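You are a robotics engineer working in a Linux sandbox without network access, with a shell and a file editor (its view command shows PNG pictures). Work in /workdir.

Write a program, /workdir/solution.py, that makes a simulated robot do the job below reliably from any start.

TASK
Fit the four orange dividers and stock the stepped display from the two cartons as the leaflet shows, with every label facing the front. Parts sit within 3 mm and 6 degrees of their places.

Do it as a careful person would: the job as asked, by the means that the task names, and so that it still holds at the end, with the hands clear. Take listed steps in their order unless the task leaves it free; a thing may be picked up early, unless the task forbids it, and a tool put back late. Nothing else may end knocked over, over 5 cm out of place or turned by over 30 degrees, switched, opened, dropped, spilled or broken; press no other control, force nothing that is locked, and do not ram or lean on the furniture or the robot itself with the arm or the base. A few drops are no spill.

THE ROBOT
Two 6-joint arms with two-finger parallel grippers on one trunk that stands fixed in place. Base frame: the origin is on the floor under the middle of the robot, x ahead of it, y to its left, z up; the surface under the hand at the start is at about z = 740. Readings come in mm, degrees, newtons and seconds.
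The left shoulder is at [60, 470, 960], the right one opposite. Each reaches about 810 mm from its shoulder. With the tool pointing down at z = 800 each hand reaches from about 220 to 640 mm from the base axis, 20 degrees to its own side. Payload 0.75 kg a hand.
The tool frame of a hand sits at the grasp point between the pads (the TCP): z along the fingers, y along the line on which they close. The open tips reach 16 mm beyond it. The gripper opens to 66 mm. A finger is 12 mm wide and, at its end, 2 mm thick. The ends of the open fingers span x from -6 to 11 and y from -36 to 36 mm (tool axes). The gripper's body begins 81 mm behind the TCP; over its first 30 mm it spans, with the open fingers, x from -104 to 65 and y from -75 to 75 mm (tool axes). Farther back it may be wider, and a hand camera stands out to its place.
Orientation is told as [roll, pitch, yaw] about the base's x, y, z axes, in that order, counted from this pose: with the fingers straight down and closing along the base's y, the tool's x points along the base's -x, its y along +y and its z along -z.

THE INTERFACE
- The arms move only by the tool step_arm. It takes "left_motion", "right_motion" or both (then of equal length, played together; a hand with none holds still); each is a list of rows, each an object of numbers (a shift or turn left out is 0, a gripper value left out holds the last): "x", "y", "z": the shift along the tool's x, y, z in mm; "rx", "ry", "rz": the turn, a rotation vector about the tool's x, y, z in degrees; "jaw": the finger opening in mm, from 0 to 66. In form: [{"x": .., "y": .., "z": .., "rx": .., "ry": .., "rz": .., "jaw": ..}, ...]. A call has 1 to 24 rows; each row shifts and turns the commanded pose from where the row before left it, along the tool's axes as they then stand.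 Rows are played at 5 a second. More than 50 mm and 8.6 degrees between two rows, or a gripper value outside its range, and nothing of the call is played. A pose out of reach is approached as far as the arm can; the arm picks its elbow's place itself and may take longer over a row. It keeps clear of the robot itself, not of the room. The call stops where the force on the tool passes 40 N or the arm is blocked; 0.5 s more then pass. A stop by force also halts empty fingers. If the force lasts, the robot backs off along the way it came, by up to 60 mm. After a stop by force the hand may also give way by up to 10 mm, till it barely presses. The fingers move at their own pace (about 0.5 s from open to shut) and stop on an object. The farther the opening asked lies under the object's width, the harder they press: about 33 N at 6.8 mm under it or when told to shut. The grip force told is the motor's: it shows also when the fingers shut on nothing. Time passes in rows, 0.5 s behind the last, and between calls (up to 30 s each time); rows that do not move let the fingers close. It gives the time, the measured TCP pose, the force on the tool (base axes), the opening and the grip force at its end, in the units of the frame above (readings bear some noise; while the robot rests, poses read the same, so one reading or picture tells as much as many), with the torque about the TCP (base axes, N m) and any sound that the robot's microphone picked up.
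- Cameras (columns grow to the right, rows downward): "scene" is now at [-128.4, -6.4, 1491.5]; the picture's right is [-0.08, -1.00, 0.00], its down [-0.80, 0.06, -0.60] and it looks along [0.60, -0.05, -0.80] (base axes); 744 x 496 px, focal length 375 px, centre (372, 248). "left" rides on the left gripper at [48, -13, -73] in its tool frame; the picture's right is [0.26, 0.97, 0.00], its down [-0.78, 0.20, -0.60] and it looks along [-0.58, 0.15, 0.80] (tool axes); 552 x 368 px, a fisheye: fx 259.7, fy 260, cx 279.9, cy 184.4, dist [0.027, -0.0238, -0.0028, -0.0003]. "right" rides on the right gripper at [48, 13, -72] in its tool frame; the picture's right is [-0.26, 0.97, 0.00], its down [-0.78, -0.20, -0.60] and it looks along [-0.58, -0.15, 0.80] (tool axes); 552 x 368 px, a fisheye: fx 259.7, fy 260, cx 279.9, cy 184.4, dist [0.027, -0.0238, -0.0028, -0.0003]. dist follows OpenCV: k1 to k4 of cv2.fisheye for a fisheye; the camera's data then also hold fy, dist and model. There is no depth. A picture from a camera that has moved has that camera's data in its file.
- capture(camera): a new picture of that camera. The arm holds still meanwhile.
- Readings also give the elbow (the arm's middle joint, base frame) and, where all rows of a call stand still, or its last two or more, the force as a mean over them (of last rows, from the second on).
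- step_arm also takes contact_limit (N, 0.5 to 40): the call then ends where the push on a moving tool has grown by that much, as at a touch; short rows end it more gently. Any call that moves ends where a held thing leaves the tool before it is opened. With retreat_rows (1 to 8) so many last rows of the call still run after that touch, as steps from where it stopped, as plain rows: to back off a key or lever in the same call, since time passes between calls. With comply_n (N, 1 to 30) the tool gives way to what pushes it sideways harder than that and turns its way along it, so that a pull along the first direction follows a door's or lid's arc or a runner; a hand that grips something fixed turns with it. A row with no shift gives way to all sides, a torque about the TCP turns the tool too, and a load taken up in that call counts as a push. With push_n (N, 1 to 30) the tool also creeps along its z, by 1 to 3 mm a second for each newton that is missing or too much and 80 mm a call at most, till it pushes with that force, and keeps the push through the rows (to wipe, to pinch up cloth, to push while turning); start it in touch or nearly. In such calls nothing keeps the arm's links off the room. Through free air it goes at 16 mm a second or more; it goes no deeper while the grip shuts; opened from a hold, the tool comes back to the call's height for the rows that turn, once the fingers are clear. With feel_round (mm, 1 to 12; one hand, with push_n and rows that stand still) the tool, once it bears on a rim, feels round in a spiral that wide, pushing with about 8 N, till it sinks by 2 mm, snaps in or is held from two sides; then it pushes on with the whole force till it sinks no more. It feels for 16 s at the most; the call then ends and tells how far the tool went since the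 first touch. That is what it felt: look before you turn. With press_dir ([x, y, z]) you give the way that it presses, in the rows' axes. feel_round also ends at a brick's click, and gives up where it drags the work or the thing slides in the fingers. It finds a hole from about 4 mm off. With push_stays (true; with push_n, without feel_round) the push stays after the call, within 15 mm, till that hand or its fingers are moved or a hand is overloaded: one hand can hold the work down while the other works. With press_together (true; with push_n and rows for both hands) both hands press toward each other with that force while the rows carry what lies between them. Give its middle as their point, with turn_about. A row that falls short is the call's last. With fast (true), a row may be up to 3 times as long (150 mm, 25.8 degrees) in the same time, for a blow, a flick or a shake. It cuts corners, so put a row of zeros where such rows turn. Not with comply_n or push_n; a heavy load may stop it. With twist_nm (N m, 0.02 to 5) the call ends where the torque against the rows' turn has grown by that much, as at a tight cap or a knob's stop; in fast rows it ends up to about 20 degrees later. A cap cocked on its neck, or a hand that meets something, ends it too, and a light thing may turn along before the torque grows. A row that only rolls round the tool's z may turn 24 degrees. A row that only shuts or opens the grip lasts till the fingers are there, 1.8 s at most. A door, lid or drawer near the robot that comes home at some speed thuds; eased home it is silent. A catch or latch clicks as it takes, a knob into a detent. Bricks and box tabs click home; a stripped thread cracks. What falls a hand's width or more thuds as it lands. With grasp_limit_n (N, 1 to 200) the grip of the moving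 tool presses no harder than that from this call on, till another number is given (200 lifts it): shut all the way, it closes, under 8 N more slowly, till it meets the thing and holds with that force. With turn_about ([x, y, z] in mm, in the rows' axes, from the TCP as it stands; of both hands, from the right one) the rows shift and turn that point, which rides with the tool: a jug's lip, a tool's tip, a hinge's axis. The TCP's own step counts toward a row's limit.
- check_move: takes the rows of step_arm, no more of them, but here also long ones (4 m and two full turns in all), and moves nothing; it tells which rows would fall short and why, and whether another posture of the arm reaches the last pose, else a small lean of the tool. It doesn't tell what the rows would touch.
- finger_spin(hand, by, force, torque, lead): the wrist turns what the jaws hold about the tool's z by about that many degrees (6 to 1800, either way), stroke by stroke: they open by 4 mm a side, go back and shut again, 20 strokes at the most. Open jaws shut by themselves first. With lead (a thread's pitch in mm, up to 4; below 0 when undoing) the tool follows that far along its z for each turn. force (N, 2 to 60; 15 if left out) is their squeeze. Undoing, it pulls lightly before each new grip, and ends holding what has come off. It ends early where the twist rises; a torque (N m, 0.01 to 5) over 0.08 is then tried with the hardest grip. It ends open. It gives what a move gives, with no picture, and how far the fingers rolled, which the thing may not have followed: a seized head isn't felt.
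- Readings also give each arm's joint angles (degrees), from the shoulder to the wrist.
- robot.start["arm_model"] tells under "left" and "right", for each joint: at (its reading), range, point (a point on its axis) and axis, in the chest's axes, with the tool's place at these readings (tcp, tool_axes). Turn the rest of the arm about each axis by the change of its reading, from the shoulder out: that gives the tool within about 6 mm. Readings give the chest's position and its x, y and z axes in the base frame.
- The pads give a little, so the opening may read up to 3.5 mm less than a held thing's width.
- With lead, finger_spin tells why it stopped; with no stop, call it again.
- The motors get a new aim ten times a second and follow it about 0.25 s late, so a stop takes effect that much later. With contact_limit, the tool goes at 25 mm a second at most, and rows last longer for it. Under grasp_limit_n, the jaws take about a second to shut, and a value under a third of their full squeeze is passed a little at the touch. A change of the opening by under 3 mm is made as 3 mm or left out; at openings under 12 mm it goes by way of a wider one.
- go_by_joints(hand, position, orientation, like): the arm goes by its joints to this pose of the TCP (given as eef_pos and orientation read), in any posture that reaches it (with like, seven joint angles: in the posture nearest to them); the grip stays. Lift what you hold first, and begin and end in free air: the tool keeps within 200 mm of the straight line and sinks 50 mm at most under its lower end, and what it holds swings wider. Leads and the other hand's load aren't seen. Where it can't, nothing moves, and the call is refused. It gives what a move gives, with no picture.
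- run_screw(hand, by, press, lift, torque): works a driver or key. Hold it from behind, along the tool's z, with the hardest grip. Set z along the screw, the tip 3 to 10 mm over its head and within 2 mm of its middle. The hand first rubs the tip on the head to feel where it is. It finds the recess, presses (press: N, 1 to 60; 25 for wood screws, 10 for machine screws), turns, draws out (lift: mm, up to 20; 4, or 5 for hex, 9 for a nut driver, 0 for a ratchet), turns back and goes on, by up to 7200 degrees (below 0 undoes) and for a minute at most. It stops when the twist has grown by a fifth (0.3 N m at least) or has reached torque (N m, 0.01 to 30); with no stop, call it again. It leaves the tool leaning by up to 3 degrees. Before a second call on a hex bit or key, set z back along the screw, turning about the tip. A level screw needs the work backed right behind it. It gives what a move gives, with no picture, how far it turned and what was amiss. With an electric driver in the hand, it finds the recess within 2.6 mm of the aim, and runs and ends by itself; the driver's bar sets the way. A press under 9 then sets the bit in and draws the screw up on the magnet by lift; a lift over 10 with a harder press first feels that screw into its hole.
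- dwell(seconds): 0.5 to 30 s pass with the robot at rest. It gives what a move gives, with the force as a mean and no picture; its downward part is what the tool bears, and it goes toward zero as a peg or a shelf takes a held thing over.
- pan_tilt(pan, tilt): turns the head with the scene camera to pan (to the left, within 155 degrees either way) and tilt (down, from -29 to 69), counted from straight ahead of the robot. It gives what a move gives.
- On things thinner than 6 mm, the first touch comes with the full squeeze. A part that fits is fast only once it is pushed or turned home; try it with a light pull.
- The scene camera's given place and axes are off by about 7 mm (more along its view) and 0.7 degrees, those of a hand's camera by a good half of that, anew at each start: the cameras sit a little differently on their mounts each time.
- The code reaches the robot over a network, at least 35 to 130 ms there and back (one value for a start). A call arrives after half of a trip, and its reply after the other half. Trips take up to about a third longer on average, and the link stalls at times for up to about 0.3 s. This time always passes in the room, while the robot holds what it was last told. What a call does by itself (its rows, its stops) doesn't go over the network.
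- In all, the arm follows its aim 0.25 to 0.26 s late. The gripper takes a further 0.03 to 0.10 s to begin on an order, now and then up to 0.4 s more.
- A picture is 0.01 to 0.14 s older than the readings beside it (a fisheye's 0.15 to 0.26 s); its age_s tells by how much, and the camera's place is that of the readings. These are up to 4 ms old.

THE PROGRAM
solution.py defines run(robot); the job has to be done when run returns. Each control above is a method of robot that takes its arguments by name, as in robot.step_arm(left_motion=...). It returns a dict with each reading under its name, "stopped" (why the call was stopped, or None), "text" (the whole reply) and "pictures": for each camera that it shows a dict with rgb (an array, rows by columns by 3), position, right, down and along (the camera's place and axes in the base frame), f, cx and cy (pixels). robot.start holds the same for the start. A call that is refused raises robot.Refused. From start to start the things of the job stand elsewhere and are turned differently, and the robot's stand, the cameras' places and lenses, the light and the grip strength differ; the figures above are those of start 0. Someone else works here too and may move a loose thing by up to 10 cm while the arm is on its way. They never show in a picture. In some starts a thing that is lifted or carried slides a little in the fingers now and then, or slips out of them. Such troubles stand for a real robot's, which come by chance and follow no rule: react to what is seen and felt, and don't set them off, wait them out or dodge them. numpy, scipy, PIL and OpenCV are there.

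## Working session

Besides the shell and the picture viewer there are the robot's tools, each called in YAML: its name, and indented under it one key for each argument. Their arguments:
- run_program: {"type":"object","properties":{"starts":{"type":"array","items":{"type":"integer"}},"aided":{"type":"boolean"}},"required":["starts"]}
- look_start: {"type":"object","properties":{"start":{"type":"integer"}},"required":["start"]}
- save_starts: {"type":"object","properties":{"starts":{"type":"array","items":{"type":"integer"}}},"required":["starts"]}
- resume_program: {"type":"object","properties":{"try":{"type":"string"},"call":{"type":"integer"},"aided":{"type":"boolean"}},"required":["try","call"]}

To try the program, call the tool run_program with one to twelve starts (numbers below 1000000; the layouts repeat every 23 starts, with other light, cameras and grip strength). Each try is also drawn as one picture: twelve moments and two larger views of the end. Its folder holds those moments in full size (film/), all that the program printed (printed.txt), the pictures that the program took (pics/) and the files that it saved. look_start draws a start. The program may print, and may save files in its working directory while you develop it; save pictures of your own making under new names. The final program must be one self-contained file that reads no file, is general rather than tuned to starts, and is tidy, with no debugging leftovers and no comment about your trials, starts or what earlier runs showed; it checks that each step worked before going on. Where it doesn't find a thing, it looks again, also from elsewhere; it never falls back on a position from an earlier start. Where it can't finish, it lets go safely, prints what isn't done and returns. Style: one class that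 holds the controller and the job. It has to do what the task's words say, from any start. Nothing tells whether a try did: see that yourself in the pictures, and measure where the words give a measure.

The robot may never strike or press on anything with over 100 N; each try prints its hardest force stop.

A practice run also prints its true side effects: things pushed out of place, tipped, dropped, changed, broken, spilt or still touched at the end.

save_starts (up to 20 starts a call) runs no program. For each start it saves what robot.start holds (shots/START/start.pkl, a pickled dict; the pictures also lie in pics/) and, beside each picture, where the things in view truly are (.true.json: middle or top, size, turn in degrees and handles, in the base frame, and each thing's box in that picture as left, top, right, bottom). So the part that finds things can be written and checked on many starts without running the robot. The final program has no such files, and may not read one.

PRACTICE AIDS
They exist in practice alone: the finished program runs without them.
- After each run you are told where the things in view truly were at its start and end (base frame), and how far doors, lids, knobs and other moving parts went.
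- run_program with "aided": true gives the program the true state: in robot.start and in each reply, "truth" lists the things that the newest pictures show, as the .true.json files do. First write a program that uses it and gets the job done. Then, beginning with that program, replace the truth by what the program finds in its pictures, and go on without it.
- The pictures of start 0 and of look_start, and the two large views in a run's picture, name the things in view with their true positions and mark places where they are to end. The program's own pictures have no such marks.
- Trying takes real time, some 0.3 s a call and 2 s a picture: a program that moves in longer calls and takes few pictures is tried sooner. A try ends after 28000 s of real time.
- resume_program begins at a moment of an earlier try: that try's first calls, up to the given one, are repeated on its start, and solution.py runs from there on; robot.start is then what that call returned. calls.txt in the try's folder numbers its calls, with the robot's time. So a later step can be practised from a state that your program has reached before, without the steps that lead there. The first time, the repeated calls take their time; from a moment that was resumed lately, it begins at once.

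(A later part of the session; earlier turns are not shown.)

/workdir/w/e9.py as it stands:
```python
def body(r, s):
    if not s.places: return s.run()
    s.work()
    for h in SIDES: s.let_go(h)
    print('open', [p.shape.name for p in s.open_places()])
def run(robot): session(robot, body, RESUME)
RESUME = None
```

run_program:
  starts: [3,7,16,22]
  aided: true

```text
start 3: the program ran to its end; ended at 2436 s after 1181 calls; force stops 1, the hardest at 40 N; side effects: none; picture: runs/017_start3/film.png
truly, at the start (base frame, mm): shelf divider middle [388.0, -100.0, 772.0], turned -77.0 degrees; shelf divider middle [399.0, -149.0, 772.0], turned -77.0 degrees; shelf divider middle [411.0, -198.0, 772.0], turned -77.0 degrees; shelf divider middle [423.0, -246.0, 772.0], turned -77.0 degrees; baby talc bottle middle [564.0, 376.0, 828.0], turned -34.0 degrees; baby talc bottle middle [599.0, 287.0, 828.0], turned -119.0 degrees; body spray can middle [652.0, -447.0, 808.0], turned -24.0 degrees; body spray can middle [661.0, -537.0, 808.0], turned -129.0 degrees; blue gel bottle middle [577.0, -546.0, 812.0], turned -14.0 degrees; mint toothpaste box middle [497.0, 301.0, 761.0], turned -65.0 degrees; mint toothpaste box middle [427.0, 274.0, 761.0], turned -74.0 degrees; cotton swab tub middle [567.0, -456.0, 787.0], turned -149.0 degrees; cotton swab tub middle [492.0, -555.0, 787.0], turned -44.0 degrees; school glue bottle middle [483.0, -465.0, 798.0], turned -139.0 degrees; divider rest middle [405.0, -173.0, 752.0], turned -77.0 degrees; shallow carton middle [506.0, 305.0, 757.0], turned -69.0 degrees
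truly, at the end (base frame, mm): shelf divider middle [649.0, -69.0, 810.0], turned -90.0 degrees; shelf divider middle [649.0, -227.0, 810.0], turned -90.0 degrees; shelf divider middle [561.0, -68.0, 776.0], turned -90.0 degrees; shelf divider middle [561.0, -227.0, 776.0], turned -90.0 degrees; baby talc bottle middle [648.0, 65.0, 870.0], turned -89.0 degrees; baby talc bottle middle [651.0, -21.0, 870.0], turned -90.0 degrees; body spray can middle [650.0, -111.0, 850.0], turned -90.0 degrees; body spray can middle [648.0, -183.0, 850.0], turned -87.0 degrees; blue gel bottle middle [648.0, -271.0, 854.0], turned -91.0 degrees; mint toothpaste box middle [562.0, 25.0, 769.0], turned -90.0 degrees; mint toothpaste box middle [561.0, 23.0, 802.0], turned -90.0 degrees; cotton swab tub middle [561.0, -111.0, 795.0], turned -89.0 degrees; cotton swab tub middle [561.0, -185.0, 795.0], turned -90.0 degrees; school glue bottle middle [561.0, -270.0, 806.0], turned -91.0 degrees; shallow carton middle [572.0, -501.0, 757.0], turned -84.0 degrees
true-est [-4.2 -0.8  0.3] yaw -2.9 tilt 0 z0 752 OFF [-1.2  0.7 -0.1  3.1]
     reach [-3.1  1.6 -2.3]
     reach [ 0.5 -2.8  2. ]
     reach [ 1.4 -1.2  1.6]
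      skew [0.4 0.4 0. ]   #1129 held jaw 16.8 m 0.33 moved [-1.1 -0.2  1.2  0.5 -0.   0.1] lean 0.3 true-est [-4.7 -0.4  2. ] yaw -2.7 tilt 1 z0 752
   #1133 held jaw 16.7 m 0.29 moved [-0.2  0.1  0.5  0.1  0.6  0.6] lean 1.2 true-est [-4.   0.2  2.1] yaw -2.1 tilt 1 z0 765
     hop [ 0.1  1.2 -0.5] [ 0.3  0.1 -0.1]
     hop [ 1.1 -1.5 -0.7] [-0.3  0.1  0.1]
     hop [-0.3  0.   0.4] [ 0.2  0.1 -0.2]
   #1138 held jaw 16.7 m 0.49 moved [-0.7  0.   0.5  0.6  0.7  0.8] lean 0.7 true-est [-4.6 -0.1  2.1] yaw -0.5 tilt 1 z0 755
     miss [ 0.4  0.1 -1.2]
   #1142 look glue True m 0.34 l 0.86 true-est [-3.9 -2.1  0.3] yaw 0.1 tilt 0 z0 752 OFF [ 0.4  0.9 -0.1 -1. ]
   #1146 look divider True m 0.37 l 0.00 true-est [-4.4 -0.5  0.7] yaw -0.1 tilt 3 z0 786 OFF [ 0.7 -0.2 -0.8  0.3]
   #1148 look divider True m 0.41 l 0.00 true-est [-4.2 -0.9  0.8] yaw -0.3 tilt 0 z0 786 OFF [ 1.  -1.2 -0.9  0.5]
   #1151 look divider False m 0.25 l 0.00 true-est [-4.6  0.6 -0.1] yaw -1.0 tilt 0 z0 752 OFF [ 0.6 -0.1  0.   0.3]
   #1153 look divider False m 0.26 l 0.00 true-est [-4.7 -3.4 -0.2] yaw -3.8 tilt 0 z0 752 OFF [ 0.6 -0.1  0.   0.3]
   #1155 look divider True m 0.50 l 0.00 true-est [-4.4 -1.2 -0.1] yaw -0.0 tilt 0 z0 752 OFF [ 0.4 -0.3 -0.2  0.2]
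   #1157 look divider True m 0.34 l 0.00 true-est [-5.3 -2.  -0.4] yaw 0.7 tilt 0 z0 752 OFF [ 1.7 -0.4  0.1 -0.5]
   #1160 look talc True m 0.49 l 0.86 true-est [-2.9 -1.1  1.9] yaw 0.2 tilt 0 z0 786 OFF [ 1.3 -0.5 -0.3  0. ]
   #1162 look can True m 0.23 l 0.81 true-est [-3.6 -2.   1.6] yaw 0.9 tilt 0 z0 786 OFF [ 1.2 -0.7 -0.5 -0.7]
   #1164 look can True m 0.32 l 0.82 true-est [-3.7 -1.1  1.7] yaw 1.5 tilt 0 z0 786 OFF [-0.4  1.  -0.6  1.7]
   #1167 look gel True m 0.36 l 0.85 true-est [-3.6 -1.6  1.5] yaw -0.6 tilt 0 z0 786 OFF [-0.3 -0.2 -0.7 -0.2]
   #1170 look toothpaste True m 0.71 l 0.96 true-est [-4.3 -2.1  1.3] yaw -0.1 tilt 0 z0 785 OFF [ 0.2  0.  -1.6  0.3]
   #1173 look tub True m 0.39 l 0.80 true-est [-4.1 -1.3  1.7] yaw 1.0 tilt 0 z0 752 OFF [ 0.2 -1.7 -0.8  0.2]
   #1175 look tub True m 0.36 l 0.82 true-est [-3.1 -2.4  1.2] yaw -0.1 tilt 0 z0 752 OFF [-0.6  0.1 -0.3  0.2]
   #1178 look glue True m 0.36 l 0.84 true-est [-3.9 -2.2  0.4] yaw -0.2 tilt 0 z0 752 OFF [ 0.4  1.  -0.2 -0.7]
Not done: the talc at [136.2 167.4] in the display.
calls 1181 time 1979

start 7: the program ran to its end; ended at 2157 s after 1046 calls; force stops 0; side effects: none; picture: runs/017_start7/film.png
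truly, at the start (base frame, mm): shelf divider middle [436.0, 34.0, 772.0], turned -88.0 degrees; shelf divider middle [438.0, -16.0, 772.0], turned -88.0 degrees; shelf divider middle [440.0, -66.0, 772.0], turned -88.0 degrees; shelf divider middle [441.0, -116.0, 772.0], turned -88.0 degrees; baby talc bottle middle [749.0, 438.0, 828.0], turned -48.0 degrees; baby talc bottle middle [762.0, 344.0, 828.0], turned -133.0 degrees; body spray can middle [634.0, -344.0, 808.0], turned -44.0 degrees; body spray can middle [613.0, -432.0, 808.0], turned -149.0 degrees; blue gel bottle middle [530.0, -411.0, 812.0], turned -34.0 degrees; mint toothpaste box middle [666.0, 382.0, 761.0], turned -79.0 degrees; mint toothpaste box middle [591.0, 372.0, 761.0], turned -88.0 degrees; cotton swab tub middle [552.0, -324.0, 787.0], turned -169.0 degrees; cotton swab tub middle [448.0, -391.0, 787.0], turned -64.0 degrees; school glue bottle middle [469.0, -304.0, 798.0], turned -159.0 degrees; divider rest middle [439.0, -41.0, 752.0], turned -88.0 degrees; shallow carton middle [541.0, -368.0, 757.0], turned -104.0 degrees
truly, at the end (base frame, mm): shelf divider middle [561.0, 32.0, 776.0], turned -90.0 degrees; shelf divider middle [649.0, 33.0, 810.0], turned -90.0 degrees; shelf divider middle [649.0, -127.0, 810.0], turned -90.0 degrees; shelf divider middle [561.0, -127.0, 776.0], turned -90.0 degrees; baby talc bottle middle [650.0, 78.0, 870.0], turned -89.0 degrees; baby talc bottle middle [650.0, 167.0, 870.0], turned -89.0 degrees; body spray can middle [647.0, -85.0, 850.0], turned -89.0 degrees; body spray can middle [647.0, -10.0, 850.0], turned -90.0 degrees; blue gel bottle middle [650.0, -170.0, 854.0], turned -91.0 degrees; mint toothpaste box middle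 [561.0, 125.0, 769.0], turned -90.0 degrees; mint toothpaste box middle [561.0, 125.0, 802.0], turned -89.0 degrees; cotton swab tub middle [563.0, -9.0, 795.0], turned -90.0 degrees; cotton swab tub middle [560.0, -85.0, 795.0], turned -90.0 degrees; school glue bottle middle [560.0, -170.0, 806.0], turned -90.0 degrees; shallow carton middle [541.0, -368.0, 757.0], turned -104.0 degrees
4 -0.8  0.5] yaw -0.4 tilt 0 z0 744 
     reach [0.5 0.5 0.9]
      skew [ 0.  -0.2  0. ]   #981 held jaw 16.8 m 0.35 moved [-0.4 -0.1  0.1 -0.6  0.   0.4] lean 0.8 true-est [ 0.7 -0.2  1.4] yaw -0.3 tilt 1 z0 744
   #986 held jaw 16.8 m 0.35 moved [ 0.1 -0.  -0.5  0.1  0.   0.1] lean 0.8 true-est [-0.3 -0.7  1. ] yaw -0.0 tilt 1 z0 766
     hop [0.1 1.2 0. ] [0.1 0.2 0.1]
     hop [-0.   0.5  1.8] [ 0.1 -0.   0.3]
     hop [-1.3 -1.5 -0.6] [-0.1  0.2 -0.3]
     hop [-0.1 -0.3  2.7] [ 0.  -0.   0.1]
     hop [1.  0.7 0.9] [ 0.  -0.1  0.2]
     hop [-1.5 -0.4 -1.7] [-0.1  0.4  0.1]
     hop [-0.4 -0.5 -0.4] [-0.   0.1  0. ]
   #995 held jaw 16.8 m 0.41 moved [-0.2  0.2  0.2 -0.   0.2 -0. ] lean 0.1 true-est [-0.8 -1.4  1.3] yaw -0.0 tilt 0 z0 755
     miss [-0.2 -0.6 -2. ]
   #999 look glue True m 0.35 l 0.88 true-est [ 0.4 -1.5 -0.5] yaw 0.3 tilt 0 z0 752 OFF [-0.9  0.7 -0.2 -0.4]
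   #1002 look divider True m 0.32 l 0.00 true-est [-0.9 -2.3 -0.5] yaw -0.5 tilt 176 z0 786 OFF [ 1.9  0.9 -0.5  0.5]
   #1005 look divider True m 0.42 l 0.00 true-est [-1.1 -2.  -0.8] yaw -0.1 tilt 0 z0 786 OFF [ 2.  -0.1 -0.2  0. ]
   #1009 look divider True m 0.55 l 0.00 true-est [ 1.4 -1.4 -0.8] yaw 0.2 tilt 0 z0 752 OFF [-0.7  0.1 -0.4 -0.2]
   #1012 look divider True m 0.33 l 0.00 true-est [-1.  -3.5 -0.5] yaw 0.9 tilt 0 z0 752 OFF [ 1.6  0.4 -0.7 -1. ]
   #1015 look can True m 0.49 l 0.76 true-est [ 0.5 -0.9  0.5] yaw 0.4 tilt 0 z0 786 OFF [-1.4 -0.7 -0.3 -0.5]
   #1019 look talc True m 0.23 l 0.84 true-est [ 1.3 -1.5  1.3] yaw -0.1 tilt 0 z0 786 OFF [ 0.9 -1.1 -0.6  1. ]
   #1022 look can True m 0.15 l 0.82 true-est [ 0.5 -1.4  0.3] yaw 3.8 tilt 0 z0 786 OFF [-1.3 -0.5 -0.2 -2.9]
   #1024 look gel True m 0.36 l 0.85 true-est [ 1.4 -0.8  0.3] yaw -0.7 tilt 0 z0 786 OFF [ 0.7  0.  -0.4 -0.3]
   #1027 look talc True m 0.39 l 0.87 true-est [ 2.  -1.8  1.5] yaw 0.5 tilt 0 z0 786 OFF [ 0.4 -0.1 -0.8  0.4]
   #1030 look toothpaste True m 0.77 l 0.93 true-est [ 0.2 -1.4  0.7] yaw 0.3 tilt 0 z0 785 OFF [ 0.7  1.7 -1.9  0.7]
   #1033 look tub True m 0.31 l 0.79 true-est [ 0.5 -1.2  0.3] yaw 0.3 tilt 0 z0 752 OFF [ 2.1  0.6 -0.3 -0.4]
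   #1037 look tub False m 0.15 l 0.56 true-est [1.4 0.4 0.4] yaw 6.4 tilt 0 z0 752 OFF [-1.1 -0.1 -0.5 -1.2]
   #1040 look tub True m 0.36 l 0.85 true-est [ 0.5 -2.   0.7] yaw 0.4 tilt 0 z0 752 OFF [-0.9  0.1 -0.7 -0.4]
   #1043 look glue True m 0.37 l 0.86 true-est [ 0.3 -2.2 -0.4] yaw -0.1 tilt 0 z0 752 OFF [-0.7  1.4 -0.3  0.1]
calls 1046 time 1757

start 16: the program ran to its end; ended at 2090 s after 988 calls; force stops 0; side effects: none; picture: runs/017_start16/film.png
truly, at the start (base frame, mm): shelf divider middle [364.0, 127.0, 772.0], turned -61.0 degrees; shelf divider middle [388.0, 83.0, 772.0], turned -61.0 degrees; shelf divider middle [413.0, 40.0, 772.0], turned -61.0 degrees; shelf divider middle [437.0, -4.0, 772.0], turned -61.0 degrees; baby talc bottle middle [740.0, 545.0, 828.0], turned -48.0 degrees; baby talc bottle middle [752.0, 451.0, 828.0], turned -133.0 degrees; body spray can middle [639.0, -255.0, 808.0], turned -37.0 degrees; body spray can middle [628.0, -344.0, 808.0], turned -142.0 degrees; blue gel bottle middle [544.0, -334.0, 812.0], turned -27.0 degrees; mint toothpaste box middle [657.0, 489.0, 761.0], turned -79.0 degrees; mint toothpaste box middle [582.0, 479.0, 761.0], turned -88.0 degrees; cotton swab tub middle [555.0, -245.0, 787.0], turned -162.0 degrees; cotton swab tub middle [460.0, -324.0, 787.0], turned -57.0 degrees; school glue bottle middle [470.0, -235.0, 798.0], turned -152.0 degrees; divider rest middle [401.0, 62.0, 752.0], turned -61.0 degrees; shallow carton middle [549.0, -290.0, 757.0], turned -97.0 degrees
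truly, at the end (base frame, mm): shelf divider middle [561.0, 132.0, 776.0], turned -90.0 degrees; shelf divider middle [649.0, 132.0, 810.0], turned -90.0 degrees; shelf divider middle [649.0, -27.0, 810.0], turned -90.0 degrees; shelf divider middle [561.0, -27.0, 776.0], turned -90.0 degrees; baby talc bottle middle [650.0, 179.0, 870.0], turned -90.0 degrees; baby talc bottle middle [648.0, 269.0, 870.0], turned -90.0 degrees; body spray can middle [648.0, 91.0, 850.0], turned -89.0 degrees; body spray can middle [649.0, 16.0, 850.0], turned -89.0 degrees; blue gel bottle middle [648.0, -71.0, 854.0], turned -91.0 degrees; mint toothpaste box middle [561.0, 225.0, 769.0], turned -90.0 degrees; mint toothpaste box middle [560.0, 225.0, 802.0], turned -90.0 degrees; cotton swab tub middle [560.0, 16.0, 795.0], turned -89.0 degrees; cotton swab tub middle [559.0, 90.0, 795.0], turned -89.0 degrees; school glue bottle middle [561.0, -71.0, 806.0], turned -90.0 degrees
752 OFF [ 0.4  1.8 -0.4  1.6]
#921 leg tub left pitch 24 az -59 [-1.42  2.47 85.39] to [562.  90. 752.] True 0.1 t 1559
   #924 look tub True m 0.39 l 0.60 true-est [-0.   1.1  0.7] yaw -0.0 tilt 0 z0 752 OFF [ 0.3  1.7 -0.7  2. ]
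     reach [ 1.2 -0.6  0.1]
      skew [0.9 0.5 0. ]   #928 held jaw 53.8 m 0.46 moved [ 0.2  0.   0.2 -0.1 -0.  -0. ] lean 0.0 true-est [-0.5  0.8  1. ] yaw -0.1 tilt 0 z0 752
   #932 held jaw 53.8 m 0.52 moved [-0.1  0.2 -0.2  0.2  0.4 -0.1] lean 1.4 true-est [0.1 1.1 1.1] yaw 0.5 tilt 1 z0 757
     hop [ 1.5 -0.1  2.8] [-0.1 -0.4  0.1]
     hop [ 1.1 -0.5  3.2] [-0.1 -0.1 -0. ]
     hop [-0.3 -0.5 -0.4] [-0.1 -0.1  0.1]
   #937 held jaw 53.8 m 0.47 moved [ 0.2  0.2  0.  -0.  -0.3 -0. ] lean 0.1 true-est [-0.6  1.1  1.2] yaw 0.3 tilt 0 z0 753
     miss [ 0.4 -1.   0.1]
   #942 look tub True m 0.17 l 0.74 true-est [-0.8  0.8  0.3] yaw -0.6 tilt 0 z0 752 OFF [-1.9  0.  -0.3  1.6]
   #946 look divider True m 0.72 l 0.00 true-est [ 0.6  0.9 -0.1] yaw 0.0 tilt 0 z0 786 OFF [-0.9  0.  -0.9 -0. ]
   #949 look divider True m 0.44 l 0.00 true-est [-1.7  1.2  0.1] yaw 0.2 tilt 0 z0 786 OFF [ 1.4  0.3 -1.1 -0.2]
   #952 look divider True m 0.46 l 0.00 true-est [-1.8  2.9  0.3] yaw -0.4 tilt 0 z0 752 OFF [ 1.2 -1.6 -1.5  0.4]
   #955 look divider True m 0.50 l 0.00 true-est [-2.7  1.3 -0.1] yaw 0.2 tilt 0 z0 752 OFF [ 2.   0.6 -1.1 -0.1]
   #958 look can True m 0.44 l 0.79 true-est [-0.7  1.   0.5] yaw 0.5 tilt 0 z0 786 OFF [ 0.6  0.4 -0.4  0.5]
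   #962 look gel True m 0.38 l 0.83 true-est [0.  0.6 0.4] yaw -0.3 tilt 0 z0 786 OFF [-1.1  0.1 -0.4 -0.7]
   #965 look can True m 0.17 l 0.76 true-est [-0.8  1.5  0.5] yaw -0.2 tilt 0 z0 786 OFF [-0.4  0.3 -0.4  1.2]
   #967 look talc True m 0.39 l 0.85 true-est [0.2 1.3 1.7] yaw -0.3 tilt 0 z0 786 OFF [ 0.6 -0.5 -1.   0.3]
   #969 look talc True m 0.47 l 0.88 true-est [0.  2.4 1.5] yaw 0.5 tilt 0 z0 786 OFF [-1.3 -0.  -0.8 -0.5]
   #971 look toothpaste True m 0.62 l 0.93 true-est [-1.2  1.4  0.8] yaw -0.2 tilt 0 z0 785 OFF [-0.5  1.3 -2.   0.2]
   #975 look tub True m 0.34 l 0.79 true-est [-0.5  1.3  0.5] yaw 0.8 tilt 0 z0 752 OFF [-1.1  0.2 -0.5  0.2]
   #978 look glue True m 0.38 l 0.85 true-est [-0.5  0.1 -0.3] yaw 0.3 tilt 0 z0 752 OFF [-0.1  0.6 -0.3 -0.3]
   #982 look tub False m 0.15 l 0.45 true-est [0.9 4.7 0.4] yaw 8.8 tilt 0 z0 752 OFF [-1.9  0.  -0.3  1.6]
   #985 look tub True m 0.41 l 0.75 true-est [-0.8  1.2  0.6] yaw 0.3 tilt 0 z0 752 OFF [-1.8 -0.4 -0.5  0.7]
calls 988 time 1675

start 22: the program ran to its end; ended at 2014 s after 1051 calls; force stops 0; side effects: none; picture: runs/017_start22/film.png
truly, at the start (base frame, mm): shelf divider middle [433.0, 136.0, 772.0], turned -90.0 degrees; shelf divider middle [433.0, 86.0, 772.0], turned -90.0 degrees; shelf divider middle [434.0, 36.0, 772.0], turned -90.0 degrees; shelf divider middle [434.0, -14.0, 772.0], turned -90.0 degrees; baby talc bottle middle [767.0, 436.0, 828.0], turned -60.0 degrees; baby talc bottle middle [758.0, 342.0, 828.0], turned -145.0 degrees; body spray can middle [641.0, -370.0, 808.0], turned -49.0 degrees; body spray can middle [611.0, -455.0, 808.0], turned -154.0 degrees; blue gel bottle middle [531.0, -427.0, 812.0], turned -39.0 degrees;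 mint toothpaste box middle [673.0, 400.0, 761.0], turned -91.0 degrees; mint toothpaste box middle [599.0, 406.0, 761.0], turned -100.0 degrees; cotton swab tub middle [561.0, -342.0, 787.0], turned -174.0 degrees; cotton swab tub middle [451.0, -398.0, 787.0], turned -69.0 degrees; school glue bottle middle [481.0, -313.0, 798.0], turned -164.0 degrees; divider rest middle [434.0, 61.0, 752.0], turned -90.0 degrees
truly, at the end (base frame, mm): shelf divider middle [561.0, 32.0, 776.0], turned -90.0 degrees; shelf divider middle [649.0, 31.0, 810.0], turned -90.0 degrees; shelf divider middle [649.0, -127.0, 810.0], turned -90.0 degrees; shelf divider middle [561.0, -127.0, 776.0], turned -90.0 degrees; baby talc bottle middle [649.0, 81.0, 870.0], turned -90.0 degrees; baby talc bottle middle [649.0, 168.0, 870.0], turned -91.0 degrees; body spray can middle [648.0, -84.0, 850.0], turned -91.0 degrees; body spray can middle [649.0, -9.0, 850.0], turned -89.0 degrees; blue gel bottle middle [648.0, -170.0, 854.0], turned -91.0 degrees; mint toothpaste box middle [561.0, 125.0, 769.0], turned -91.0 degrees; mint toothpaste box middle [563.0, 124.0, 802.0], turned -89.0 degrees; cotton swab tub middle [560.0, -10.0, 795.0], turned -90.0 degrees; cotton swab tub middle [561.0, -83.0, 795.0], turned -93.0 degrees; school glue bottle middle [560.0, -170.0, 806.0], turned -90.0 degrees; shallow carton middle [546.0, -384.0, 757.0], turned -109.0 degrees
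 1484
   #983 look glue True m 0.44 l 0.89 true-est [1.3 3.  0.9] yaw 0.2 tilt 0 z0 744 
     reach [ 0.8 -2.1  0.1]
     reach [-0.9 -0.6  1.4]
      skew [ 0.  -0.3 -0. ]   #988 held jaw 16.8 m 0.35 moved [-0.5  0.1  0.6  0.3  0.  -0. ] lean 0.3 true-est [1.4 3.3 2.2] yaw 0.3 tilt 0 z0 744
   #993 held jaw 16.8 m 0.37 moved [-0.2  0.   0.1  0.1  0.1  0.2] lean 0.6 true-est [-0.4  1.6  1.5] yaw 0.2 tilt 0 z0 764
     hop [ 0.8 -0.1  1.6] [ 0.  -0.1 -0.3]
     hop [-2.3 -0.9 -1.2] [-0.1  0.2  0. ]
     hop [-0.2  0.6  0.6] [-0.1  0.1  0.2]
   #998 held jaw 16.8 m 0.39 moved [-0.2 -0.  -0.1 -0.2  0.2  0. ] lean 0.4 true-est [-0.1  1.5  1.4] yaw 0.1 tilt 0 z0 754
     miss [ 0.2  0.5 -1.3]
   #1002 look glue True m 0.29 l 0.87 true-est [ 1.1  0.9 -0.1] yaw 0.7 tilt 0 z0 752 OFF [-1.2  0.8 -0.1 -0.8]
   #1005 look divider True m 0.70 l 0.00 true-est [1.6 0.3 0.7] yaw -0.2 tilt 1 z0 786 OFF [ 0.1  0.2 -1.3  0.1]
   #1008 look divider True m 0.47 l 0.00 true-est [0.2 1.6 1.1] yaw 0.2 tilt 1 z0 786 OFF [ 1.2 -1.2 -1.8 -0.3]
   #1012 look divider True m 0.35 l 0.00 true-est [-0.3  0.4 -0.1] yaw -1.6 tilt 0 z0 752 OFF [ 1.6  0.9 -0.7  1.6]
   #1015 look divider False m 0.26 l 0.00 true-est [ 0.7 -1.8  0.1] yaw -3.8 tilt 1 z0 752 OFF [ 0.2  0.1 -0.8  0. ]
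   #1017 look divider True m 0.40 l 0.00 true-est [1.  0.7 0.3] yaw -0.4 tilt 1 z0 752 OFF [ 0.  -0.2 -1.1  0.3]
   #1020 look can True m 0.48 l 0.79 true-est [0.6 1.1 1. ] yaw 0.9 tilt 0 z0 786 OFF [ 1.   0.8 -0.5  0. ]
   #1024 look talc True m 0.40 l 0.86 true-est [2.2 2.  2. ] yaw 0.2 tilt 0 z0 786 OFF [-0.3  0.8 -0.9 -0.3]
   #1027 look can True m 0.19 l 0.81 true-est [0.9 2.  0.7] yaw 2.7 tilt 0 z0 786 OFF [-0.3 -0.4 -0.2 -3.8]
   #1030 look talc True m 0.45 l 0.89 true-est [2.  2.  1.9] yaw -0.3 tilt 0 z0 786 OFF [ 0.1 -0.6 -0.9 -0.8]
   #1033 look gel True m 0.40 l 0.85 true-est [1.6 1.1 0.9] yaw -1.1 tilt 0 z0 786 OFF [-1.   0.5 -0.6  0. ]
   #1036 look toothpaste True m 0.75 l 0.94 true-est [1.3 1.3 1.2] yaw -0.3 tilt 0 z0 785 OFF [ 2.2  0.5 -2.   1.2]
   #1039 look tub True m 0.30 l 0.80 true-est [1.4 1.7 0.8] yaw -0.0 tilt 0 z0 752 OFF [-1.1 -0.7 -0.4 -0.1]
   #1043 look tub False m 0.17 l 0.42 true-est [2.1 4.5 0.7] yaw 7.6 tilt 0 z0 752 OFF [ 0.1  1.7 -0.2 -3.5]
   #1045 look tub True m 0.41 l 0.67 true-est [0.9 1.1 0.9] yaw 0.2 tilt 0 z0 752 OFF [ 0.2  1.6 -0.5 -3.3]
   #1048 look glue True m 0.36 l 0.85 true-est [ 1.2  0.2 -0. ] yaw -0.2 tilt 0 z0 752 OFF [-1.2  1.6 -0.3  0.1]
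calls 1051 time 1605
```

```bash
cd /workdir/runs; ls 017_start3; for d in 017*; do echo == $d $(grep -c " leg " $d/printed.txt) legs; grep -n -A1 -E "Looking again|Traceback|survey|stopped|Not done" $d/printed.txt | grep -v -E "^--|look " | cut -c1-260; done
```

```text
calls.txt
film
film.png
log.pkl
pics
printed.txt
solution.py
== 017_start16 33 legs
1:#4 survey box [ 552. -273.  740.] box [671. 508. 740.] talc 15 talc 12 gel 15 can 17 can 15 toot 18 toot 22 tub 16 tub 16 glue 16 box [409.  68. 740.] divi 16 divi 15 divi 15 divi 13
2:#58 survey box [ 549. -292.  740.] box [665. 491. 740.] talc 2 talc 2 gel 2 can 2 can 2 toot 2 toot 1 tub 1 tub 1 glue 2 box [410.  49. 740.] divi 1 divi 5 divi 4 divi 3
6:Looking again: the divider is not where it was.
7:#81 survey box [ 549. -291.  740.] box [661. 488. 740.] talc 2 talc 2 gel 2 can 2 can 2 toot 1 toot 1 tub 0 tub 2 glue 2 box [410.  48. 740.] divi 6 divi 2 divi 4 divi 4
11:Looking again: the divider is not where it was.
12:#104 survey box [ 547. -290.  740.] box [663. 486. 740.] talc 3 talc 2 gel 2 can 2 can 2 toot 2 toot 1 tub 1 tub 0 glue 2 box [406.  51. 740.] divi 6 divi 2 divi 4 divi 4
16:Looking again: the divider is not where it was.
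17:#127 survey box [ 547. -291.  740.] box [662. 485. 740.] talc 2 talc 2 gel 2 can 3 can 2 toot 1 toot 1 tub 2 tub 1 glue 6 box [396.  72. 740.] divi 1 divi 6 divi 4 divi 4
318:Looking again: the tub is not where it was.
319:#701 survey box [ 548. -290.  740.] box [667. 487. 740.] tub 3 box [404.  59. 740.]
386:Looking again: the tub is not where it was.
387:#812 survey box [ 546. -291.  740.] box [665. 488. 740.] tub 3 box [404.  59. 740.]
391:Looking again: the tub is not where it was.
392:#835 survey box [ 550. -291.  740.] box [665. 487. 740.] tub 2 box [404.  59. 740.]
396:Looking again: the tub is not where it was.
397:#858 survey box [ 553. -291.  740.] box [665. 487. 740.] tub 2 box [405.  59. 740.]
== 017_start22 34 legs
1:#4 survey box 23 box 780 talc 21 talc 16 gel 15 can 20 can 21 toot 17 toot 19 tub 16 tub 15 glue 14 box [423.  62. 740.] divi 14 divi 14 divi 16 divi 14
2:#56 survey box 4 box 789 talc 2 talc 2 gel 0 can 2 can 2 toot 3 toot 3 tub 1 tub 1 glue 1 box [434.  60. 740.] divi 3 divi 2 divi 3 divi 1
== 017_start3 35 legs
1:#4 survey box 31 box 820 talc 19 talc 20 gel 19 can 22 can 23 toot 18 toot 17 tub 17 tub 19 glue 18 box [ 403. -173.  740.] divi 12 divi 13 divi 12 divi 12
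2:#56 survey box 11 box 12 talc 8 talc 5 gel 5 can 3 can 5 toot 6 toot 8 tub 5 tub 5 glue 5 box [ 408. -161.  740.] divi 5 divi 6 divi 6 divi 5
55:Looking again: the talc is not where it was.
56:#177 survey box 12 box 811 talc 6 talc 4 gel 5 can 4 can 5 toot 7 toot 7 tub 5 tub 5 glue 5 box [ 413. -169.  740.]
60:Looking again: the talc is not where it was.
61:#200 survey box 11 box 810 talc 6 talc 3 gel 5 can 4 can 5 toot 7 toot 7 tub 5 tub 5 glue 5 box [ 412. -170.  740.]
99:Looking again: the right arm stopped: stopped in row 6 (right hand): the force on the tool passed its limit at 40 N (the readings are from after the stop); the commanded pose is now the measured one.
100-   #273 held jaw 42.4 m 0.36 moved [-1.2  0.   1.3  0.4 -0.7  0.3] lean 0.8 true-est [-1.3 -1.8  1.3] yaw 1.0 tilt 3 z0 799
104:#280 survey box 810 box 7 talc 4 talc 2 gel 4 can 4 can 5 toot 7 toot 7 tub 5 tub 5 glue 4 box [ 413. -170.  740.]
194:Looking again: the left arm does not come to rest over the place.
195-   #419 held jaw 42.4 m 0.46 moved [-0.3 -0.1 -0.8 -0.5  0.5 -1. ] lean 1.3 true-est [-5.4 -3.4  4.1] yaw 1.0 tilt 1 z0 755
199:#425 survey box 812 box 11 talc 4 gel 4 can 4 can 6 toot 7 toot 7 tub 5 tub 5 glue 5 box [ 411. -170.  740.]
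224:Looking again: the left arm does not come to rest over the place.
225-   #479 held jaw 42.4 m 0.48 moved [-0.4 -0.1 -0.8 -0.5  1.2 -1. ] lean 2.1 true-est [-6.  -3.3  3. ] yaw 0.9 tilt 2 z0 758
231:#487 survey box 807 box 10 talc 6 gel 5 can 3 can 5 toot 7 toot 7 tub 6 tub 5 glue 5 box [ 413. -170.  740.]
254:Looking again: the left arm does not come to rest over the place.
255-   #539 held jaw 42.6 m 0.52 moved [-0.1 -0.1 -0.7  0.1  0.4 -0.5] lean 1.3 true-est [-6.1 -4.1  3.5] yaw 0.6 tilt 1 z0 759
259:#545 survey box 810 box 11 talc 5 gel 5 can 3 can 5 toot 7 toot 8 tub 5 tub 5 glue 5 box [ 413. -170.  740.]
282:Looking again: the left arm does not come to rest over the place.
283-   #595 held jaw 42.6 m 0.47 moved [ 0.2 -0.2 -0.7  0.1 -1.1 -0.4] lean 1.7 true-est [-5.3 -3.3  3.6] yaw 0.3 tilt 1 z0 754
287:#601 survey box 810 box 10 talc 7 gel 5 can 4 can 5 toot 7 toot 7 tub 6 tub 6 glue 4 box [ 413. -170.  740.]
338:Looking again: the talc is not where it was.
339:#692 survey box 808 box 7 talc 1 gel 4 can 4 can 5 toot 6 toot 7 tub 6 tub 5 glue 5 box [ 413. -170.  740.]
608:Not done: the talc at [136.2 167.4] in the display.
609-calls 1181 time 1979
== 017_start7 30 legs
1:#4 survey box 12 box 754 talc 11 talc 11 gel 9 can 15 can 12 toot 6 toot 8 tub 9 tub 7 glue 5 box [437. -46. 740.] divi 9 divi 6 divi 5 divi 5
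2:#56 survey box 2 box 765 talc 3 talc 4 gel 1 can 5 can 1 toot 4 toot 4 tub 1 tub 2 glue 4 box [441. -41. 740.] divi 3 divi 3 divi 3 divi 2
24:Looking again: the divider does not go into its slot.
25-   #106 held jaw 3.0 m 0.18 moved [  3.3   0.6 -18.6   0.3  24.1   0.7] lean 1.0 true-est [-15.3  -0.5  -2.5] yaw 0.7 tilt 97 z0 752
54:#142 survey box 3 box 766 talc 3 talc 4 gel 3 can 5 can 2 toot 3 toot 2 tub 1 tub 4 glue 4 box [444. -50. 740.] divi 2 divi 3 divi 3 divi 3
103:Looking again: the divider does not go into its slot.
104-   #248 held jaw 3.0 m 0.39 moved [-0.2  0.3 -0.6 -0.1 -0.1  0.1] lean 0.3 true-est [ 3.6 -0.2  0.3] yaw -2.0 tilt 0 z0 777
109:#257 survey box 4 box 763 talc 3 talc 3 gel 2 can 5 can 2 toot 4 toot 3 tub 1 tub 3 glue 4 box [443. -51. 740.] divi 3 divi 2
152:Looking again: the right arm stopped: stopped in row 1 (right hand): the held thing left the tool; the commanded pose is now the measured one.
153:#337 survey box 5 box 763 talc 2 talc 4 gel 3 can 6 can 2 toot 5 toot 4 tub 1 tub 2 glue 4 box [443. -49. 740.]
256:Looking again: the gel is not where it was.
257:#533 survey box 4 box 762 talc 3 gel 2 toot 3 toot 3 tub 2 tub 4 glue 4 box [444. -49. 740.]
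```

```bash
cd /workdir/runs; for d in 017*; do echo == $d; grep " leg " $d/printed.txt | awk '{printf "%s %s%s/%s%s ", $1, substr($3,1,3), substr($4,1,1), $6, ($0~/False/?">":"")}'; echo; done
```

```text
== 017_start16
#74 divr/60 #97 divr/60 #120 divr/60 #143 divr/60 #168 divl/53 #193 divr/45 #216 divl/45 #249 canr/24> #267 canl/53 #297 gelr/45 #327 canr/24> #344 canl/35 #392 tall/35 #415 tall/35 #441 tall/24 #476 tool/14 #502 tool/14 #523 tool/14 #549 tool/18 #576 tool/18 #600 tubr/35 #628 glur/24 #652 glur/24 #674 tubr/24> #693 tubl/24 #718 tubl/24 #768 tubl/24 #806 tubl/24 #829 tubl/24 #852 tubl/24 #875 tubl/24 #896 tubl/24 #921 tubl/24 
== 017_start22
#72 divl/60 #100 divr/60 #124 divl/53 #148 divr/53 #178 canr/24> #198 canr/53 #252 canr/53 #284 tall/45 #320 tall/45 #340 tall/45 #373 canr/35 #414 tall/53 #435 tall/35 #457 tall/35 #482 tall/35 #516 gelr/35 #536 gelr/35 #560 tool/14 #585 tool/14 #611 tool/14 #637 tool/18 #661 tool/28 #699 tubr/35 #724 tubr/35 #746 tubr/35 #771 tubr/24 #804 tubr/24 #833 tubr/24 #860 tubr/24 #885 tubr/24 #908 tubr/24 #934 tubr/24 #955 tubr/24 #980 glur/24 
== 017_start3
#72 divr/53 #95 divr/45 #121 divr/45 #144 divr/0 #171 tall/24> #195 tall/24> #218 tall/24> #236 talr/53 #261 talr/53 #296 talr/60 #336 talr/53 #385 tall/45 #445 tall/45 #504 tall/45 #562 tall/45 #618 tall/45 #649 tall/45 #686 tall/45 #711 canr/24> #731 canr/35 #767 canr/24 #794 canr/35 #816 gelr/24 #844 gelr/24 #878 tool/0> #894 tool/28 #919 tool/28 #950 tool/28 #976 tool/0> #992 tool/28 #1017 tool/28 #1044 tubr/24 #1068 tubr/24 #1092 glur/24 #1120 glur/24 
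== 017_start7
#72 divl/60 #159 divl/60 #189 divr/53 #214 divl/53 #273 divl/53 #297 divr/45 #323 canr/24> #356 canr/24> #375 canr/53 #413 tall/45 #437 tall/45 #472 canr/35 #500 gelr/35 #549 gelr/35 #579 gelr/35 #604 tall/45 #629 tall/35 #660 tool/14 #685 tool/14 #708 tool/14 #743 tool/12> #761 tool/28 #808 tool/28 #834 tool/28 #860 tubr/35 #882 tubr/35 #906 tubr/35 #926 tubr/35 #951 tubr/24 #975 glur/24 
```

```bash
cd /workdir/runs; sed -n '3,53p;84,103p;140,158p' 017_start7/printed.txt | cut -c1-175
```

```text
   #72 look divider True m 0.54 l 0.00 true-est [3.  0.9 0.1] yaw -0.1 tilt 0 z0 748 
#72 leg divider left pitch 60 az 0 [-30.   0.  37.] to [648.  33. 787.] True 2.9 t 196
   #76 look divider True m 0.53 l 0.00 true-est [ 3.  -0.1 -0.4] yaw -0.4 tilt 0 z0 748 
     reach [2.8 1.4 0.9]
     reach [ 0.9 -0.5 -0.5]
      skew [-0.  -0.2 -0. ]   #81 held jaw 3.0 m 0.25 moved [ 0.4 -0.3 -0.2  0.   0.  -0.4] lean 0.2 true-est [ 3.4  0.7 -0.1] yaw -0.6 tilt 0 z0 748
   #86 held jaw 4.6 m 0.17 moved [ 15.4   0.3   5.9   0.7 -24.4  -0.3] lean 26.0 true-est [-31.4  -5.7 -15.9] yaw 3.2 tilt 87 z0 799
     hop [ -9.3  -3.7 -24.7] [ 0.5  1.5 -0.3]
     hop [ -3.4  -2.6 -24.6] [-0.2  1.5  0.1]
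     hop [ -4.2  -2.2 -24.2] [-0.3  1.6 -0.2]
     hop [ -2.   -1.6 -23.8] [-0.4  1.6 -0.1]
     hop [ -1.6  -1.7 -23.3] [-0.4  1.5 -0.1]
     hop [ -1.5  -1.9 -23.2] [-0.3  1.6  0. ]
     hop [ -1.8  -2.  -23. ] [-0.4  1.8 -0.4]
     hop [ -1.9  -1.7 -22.7] [-0.2  1.7 -0.3]
     hop [ -0.2  -1.7 -22.3] [-0.6  1.4 -0.5]
     hop [ -0.3  -1.7 -21.9] [-0.6  1.3 -0.4]
     hop [ -2.1  -1.4 -21.3] [-0.6  1.5 -0.6]
     hop [ -0.5  -1.7 -21.2] [-0.8  1.5 -0.6]
     hop [ -1.   -1.7 -20.5] [-0.9  1.4 -0.6]
     hop [  0.1  -1.9 -20.2] [-0.8  1.3 -0.8]
Looking again: the divider does not go into its slot.
   #106 held jaw 3.0 m 0.18 moved [  3.3   0.6 -18.6   0.3  24.1   0.7] lean 1.0 true-est [-15.3  -0.5  -2.5] yaw 0.7 tilt 97 z0 752
     hop [ -3.6  -0.1 -14.1] [-0.3  0.7  0.3]
     hop [ -0.6   0.4 -14. ] [-0.8  0.9  0.6]
     hop [ -0.3   0.6 -13.8] [-0.8  0.8  0.7]
     hop [ -0.5   0.1 -13.7] [-0.7  0.8  0.6]
     hop [ -2.3   0.7 -12.9] [-0.7  0.8  0.3]
     hop [  0.2  -0.4 -12.6] [-0.7  0.7  0.6]
     hop [  0.4  -0.6 -12. ] [-0.7  0.7  0.3]
     hop [  0.1  -0.5 -11. ] [-0.8  0.7  0.5]
     hop [  0.5   0.6 -10.4] [-0.6  0.4  0.3]
     hop [ 0.2 -1.3 -9.6] [-0.7  0.4  0.4]
     hop [ 0.1 -0.2 -8.9] [-0.7  0.4  0.4]
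     seat [-6.2 -0.8 -5.7]
     hop [-0.6 -1.4 -5.2] [-0.3  0.1 -0.2]
     seat [-4.2 -0.1 -3. ]
   #123 held jaw 3.0 m 0.11 moved [ 5.7 -0.1 -6.   0.2 -8.4 -0. ] lean 9.2 true-est [-15.4  -0.3  11.1] yaw 0.1 tilt 133 z0 747
     miss [-1.3  0.5 -5.8]
     hop [-1.2 -0.7 -4. ] [-0.5  0.  -0.2]
     seat [-3.4 -0.7  1. ]
   #128 held jaw 3.0 m 0.11 moved [ 18.4   0.4  11.3  -0.2 -23.8   0.3] lean 24.6 true-est [-13.4  -1.5  24. ] yaw 1.6 tilt 146 z0 747
     miss [-13.4  -2.1   7.2]
     hop [ 0.1 -2.4 -0.8] [-0.2 -0.2 -0.1]
     seat [-0.7 -0.6  6.3]
   #133 held jaw 3.0 m 0.34 moved [-12.4  -0.2 -11.7  -0.   -7.9   0.2] lean 7.7 true-est [-10.2  -1.4   7.5] yaw 1.7 tilt 172 z0 766
     miss [-11.4  -0.6 -14.4]
     hop [-0.2 -4.  -1.6] [-0.6 -0.3 -0.3]
     seat [-1.4 -0.9  6. ]
   #138 held jaw 3.0 m 0.22 moved [ 0.  -0.2  0.6 -0.6 -0.8 -0.8] lean 20.8 true-est [-11.6  -1.7   5.4] yaw 0.7 tilt 159 z0 747
     miss [-2.1 -1.3 -5.8]
      skew [-0.  -0.5  0. ]   #222 held jaw 3.0 m 0.32 moved [ 0.1 -0.6  0.1 -1.2  0.  -0.3] lean 0.3 true-est [ 5.   0.1 -0. ] yaw -1.5 tilt 0 z0 748
   #226 held jaw 3.0 m 0.41 moved [-0.3 -0.1  0.1 -0.2 -0.5 -0.7] lean 0.1 true-est [ 4.7 -1.6 -0.2] yaw -1.3 tilt 1 z0 782
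     hop [  1.1   3.8 -11.3] [-0.1  0.2  0.3]
     hop [ -1.4   0.5 -11.3] [0.1 0.7 0.1]
     hop [ -1.2   0.3 -11. ] [-0.   0.6 -0. ]
     hop [ -0.7  -0.1 -10.6] [0.2 0.6 0.1]
     hop [ -0.4  -0.7 -10.9] [ 0.3  0.6 -0. ]
     hop [ -1.1  -0.4 -10.8] [ 0.1  0.6 -0. ]
     hop [ -0.8  -0.8 -10.8] [-0.   0.5 -0.1]
     hop [ -0.7  -0.3 -11.2] [-0.1  0.7  0.2]
     hop [ 3.   0.9 -8.8] [-0.1  0.2  0.1]
     seat [ 2.2  3.6 -7. ]
     hop [ 2.5  1.  -7.8] [-0.2  0.1  0.5]
     seat [ 1.8  4.  -7.3]
     hop [-0.6  0.6 -9.1] [0.2 0.2 0.1]
     seat [-1.8  3.4 -9. ]
     hop [-1.2 -0.5 -9.8] [0.1 0.5 0.2]
     hop [ -2.    0.  -10.1] [0.3 0.6 0.3]
     hop [ -1.5  -1.7 -10.8] [-0.   0.5  0.1]
Looking again: the divider does not go into its slot.
time: 747.1
left_eef_pos: [320.6, 588.3, 1042.2]
left_orientation: [-0.2, -0.1, 1.0]
left_wrist_force: [1.1, 0.1, -0.9]
left_wrist_torque: [-0.03, -0.01, 0.0]
left_grip_width: 28.1
left_finger_force: 0.1
left_joint angles: [-24.6, -13.6, 0.0, 108.1, 0.2, 85.5, -23.6]
left_elbow: [48.0, 465.0, 1266.1]
right_eef_pos: [616.5, -428.2, 912.4]
right_orientation: [2.0, -26.7, -50.1]
right_wrist_force: [2
Looking again: the right arm stopped: stopped in row 1 (right hand): the held thing left the tool; the commanded pose is now the measured one.
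#337 survey box 5 box 763 talc 2 talc 4 gel 3 can 6 can 2 toot 5 toot 4 tub 1 tub 2 glue 4 box [443. -49. 740.]
   #353 look can True m 0.56 l 0.31 true-est [ 0.9 -2.4  0.9] yaw 173.0 tilt 0 z0 744 
   #356 look can True m 0.47 l 0.88 true-est [1.1 1.1 1.3] yaw -179.1 tilt 0 z0 744 
#356 leg can right pitch 24 az 110 [  0.   0. 116.] to [280.  75. 740.] False 3.1 t 758
   #359 look can True m 0.60 l 0.31 true-est [ 1.4 -1.8  0.8] yaw -0.7 tilt 0 z0 744 
     reach [ 0.2 -2.1 -0.8]
```

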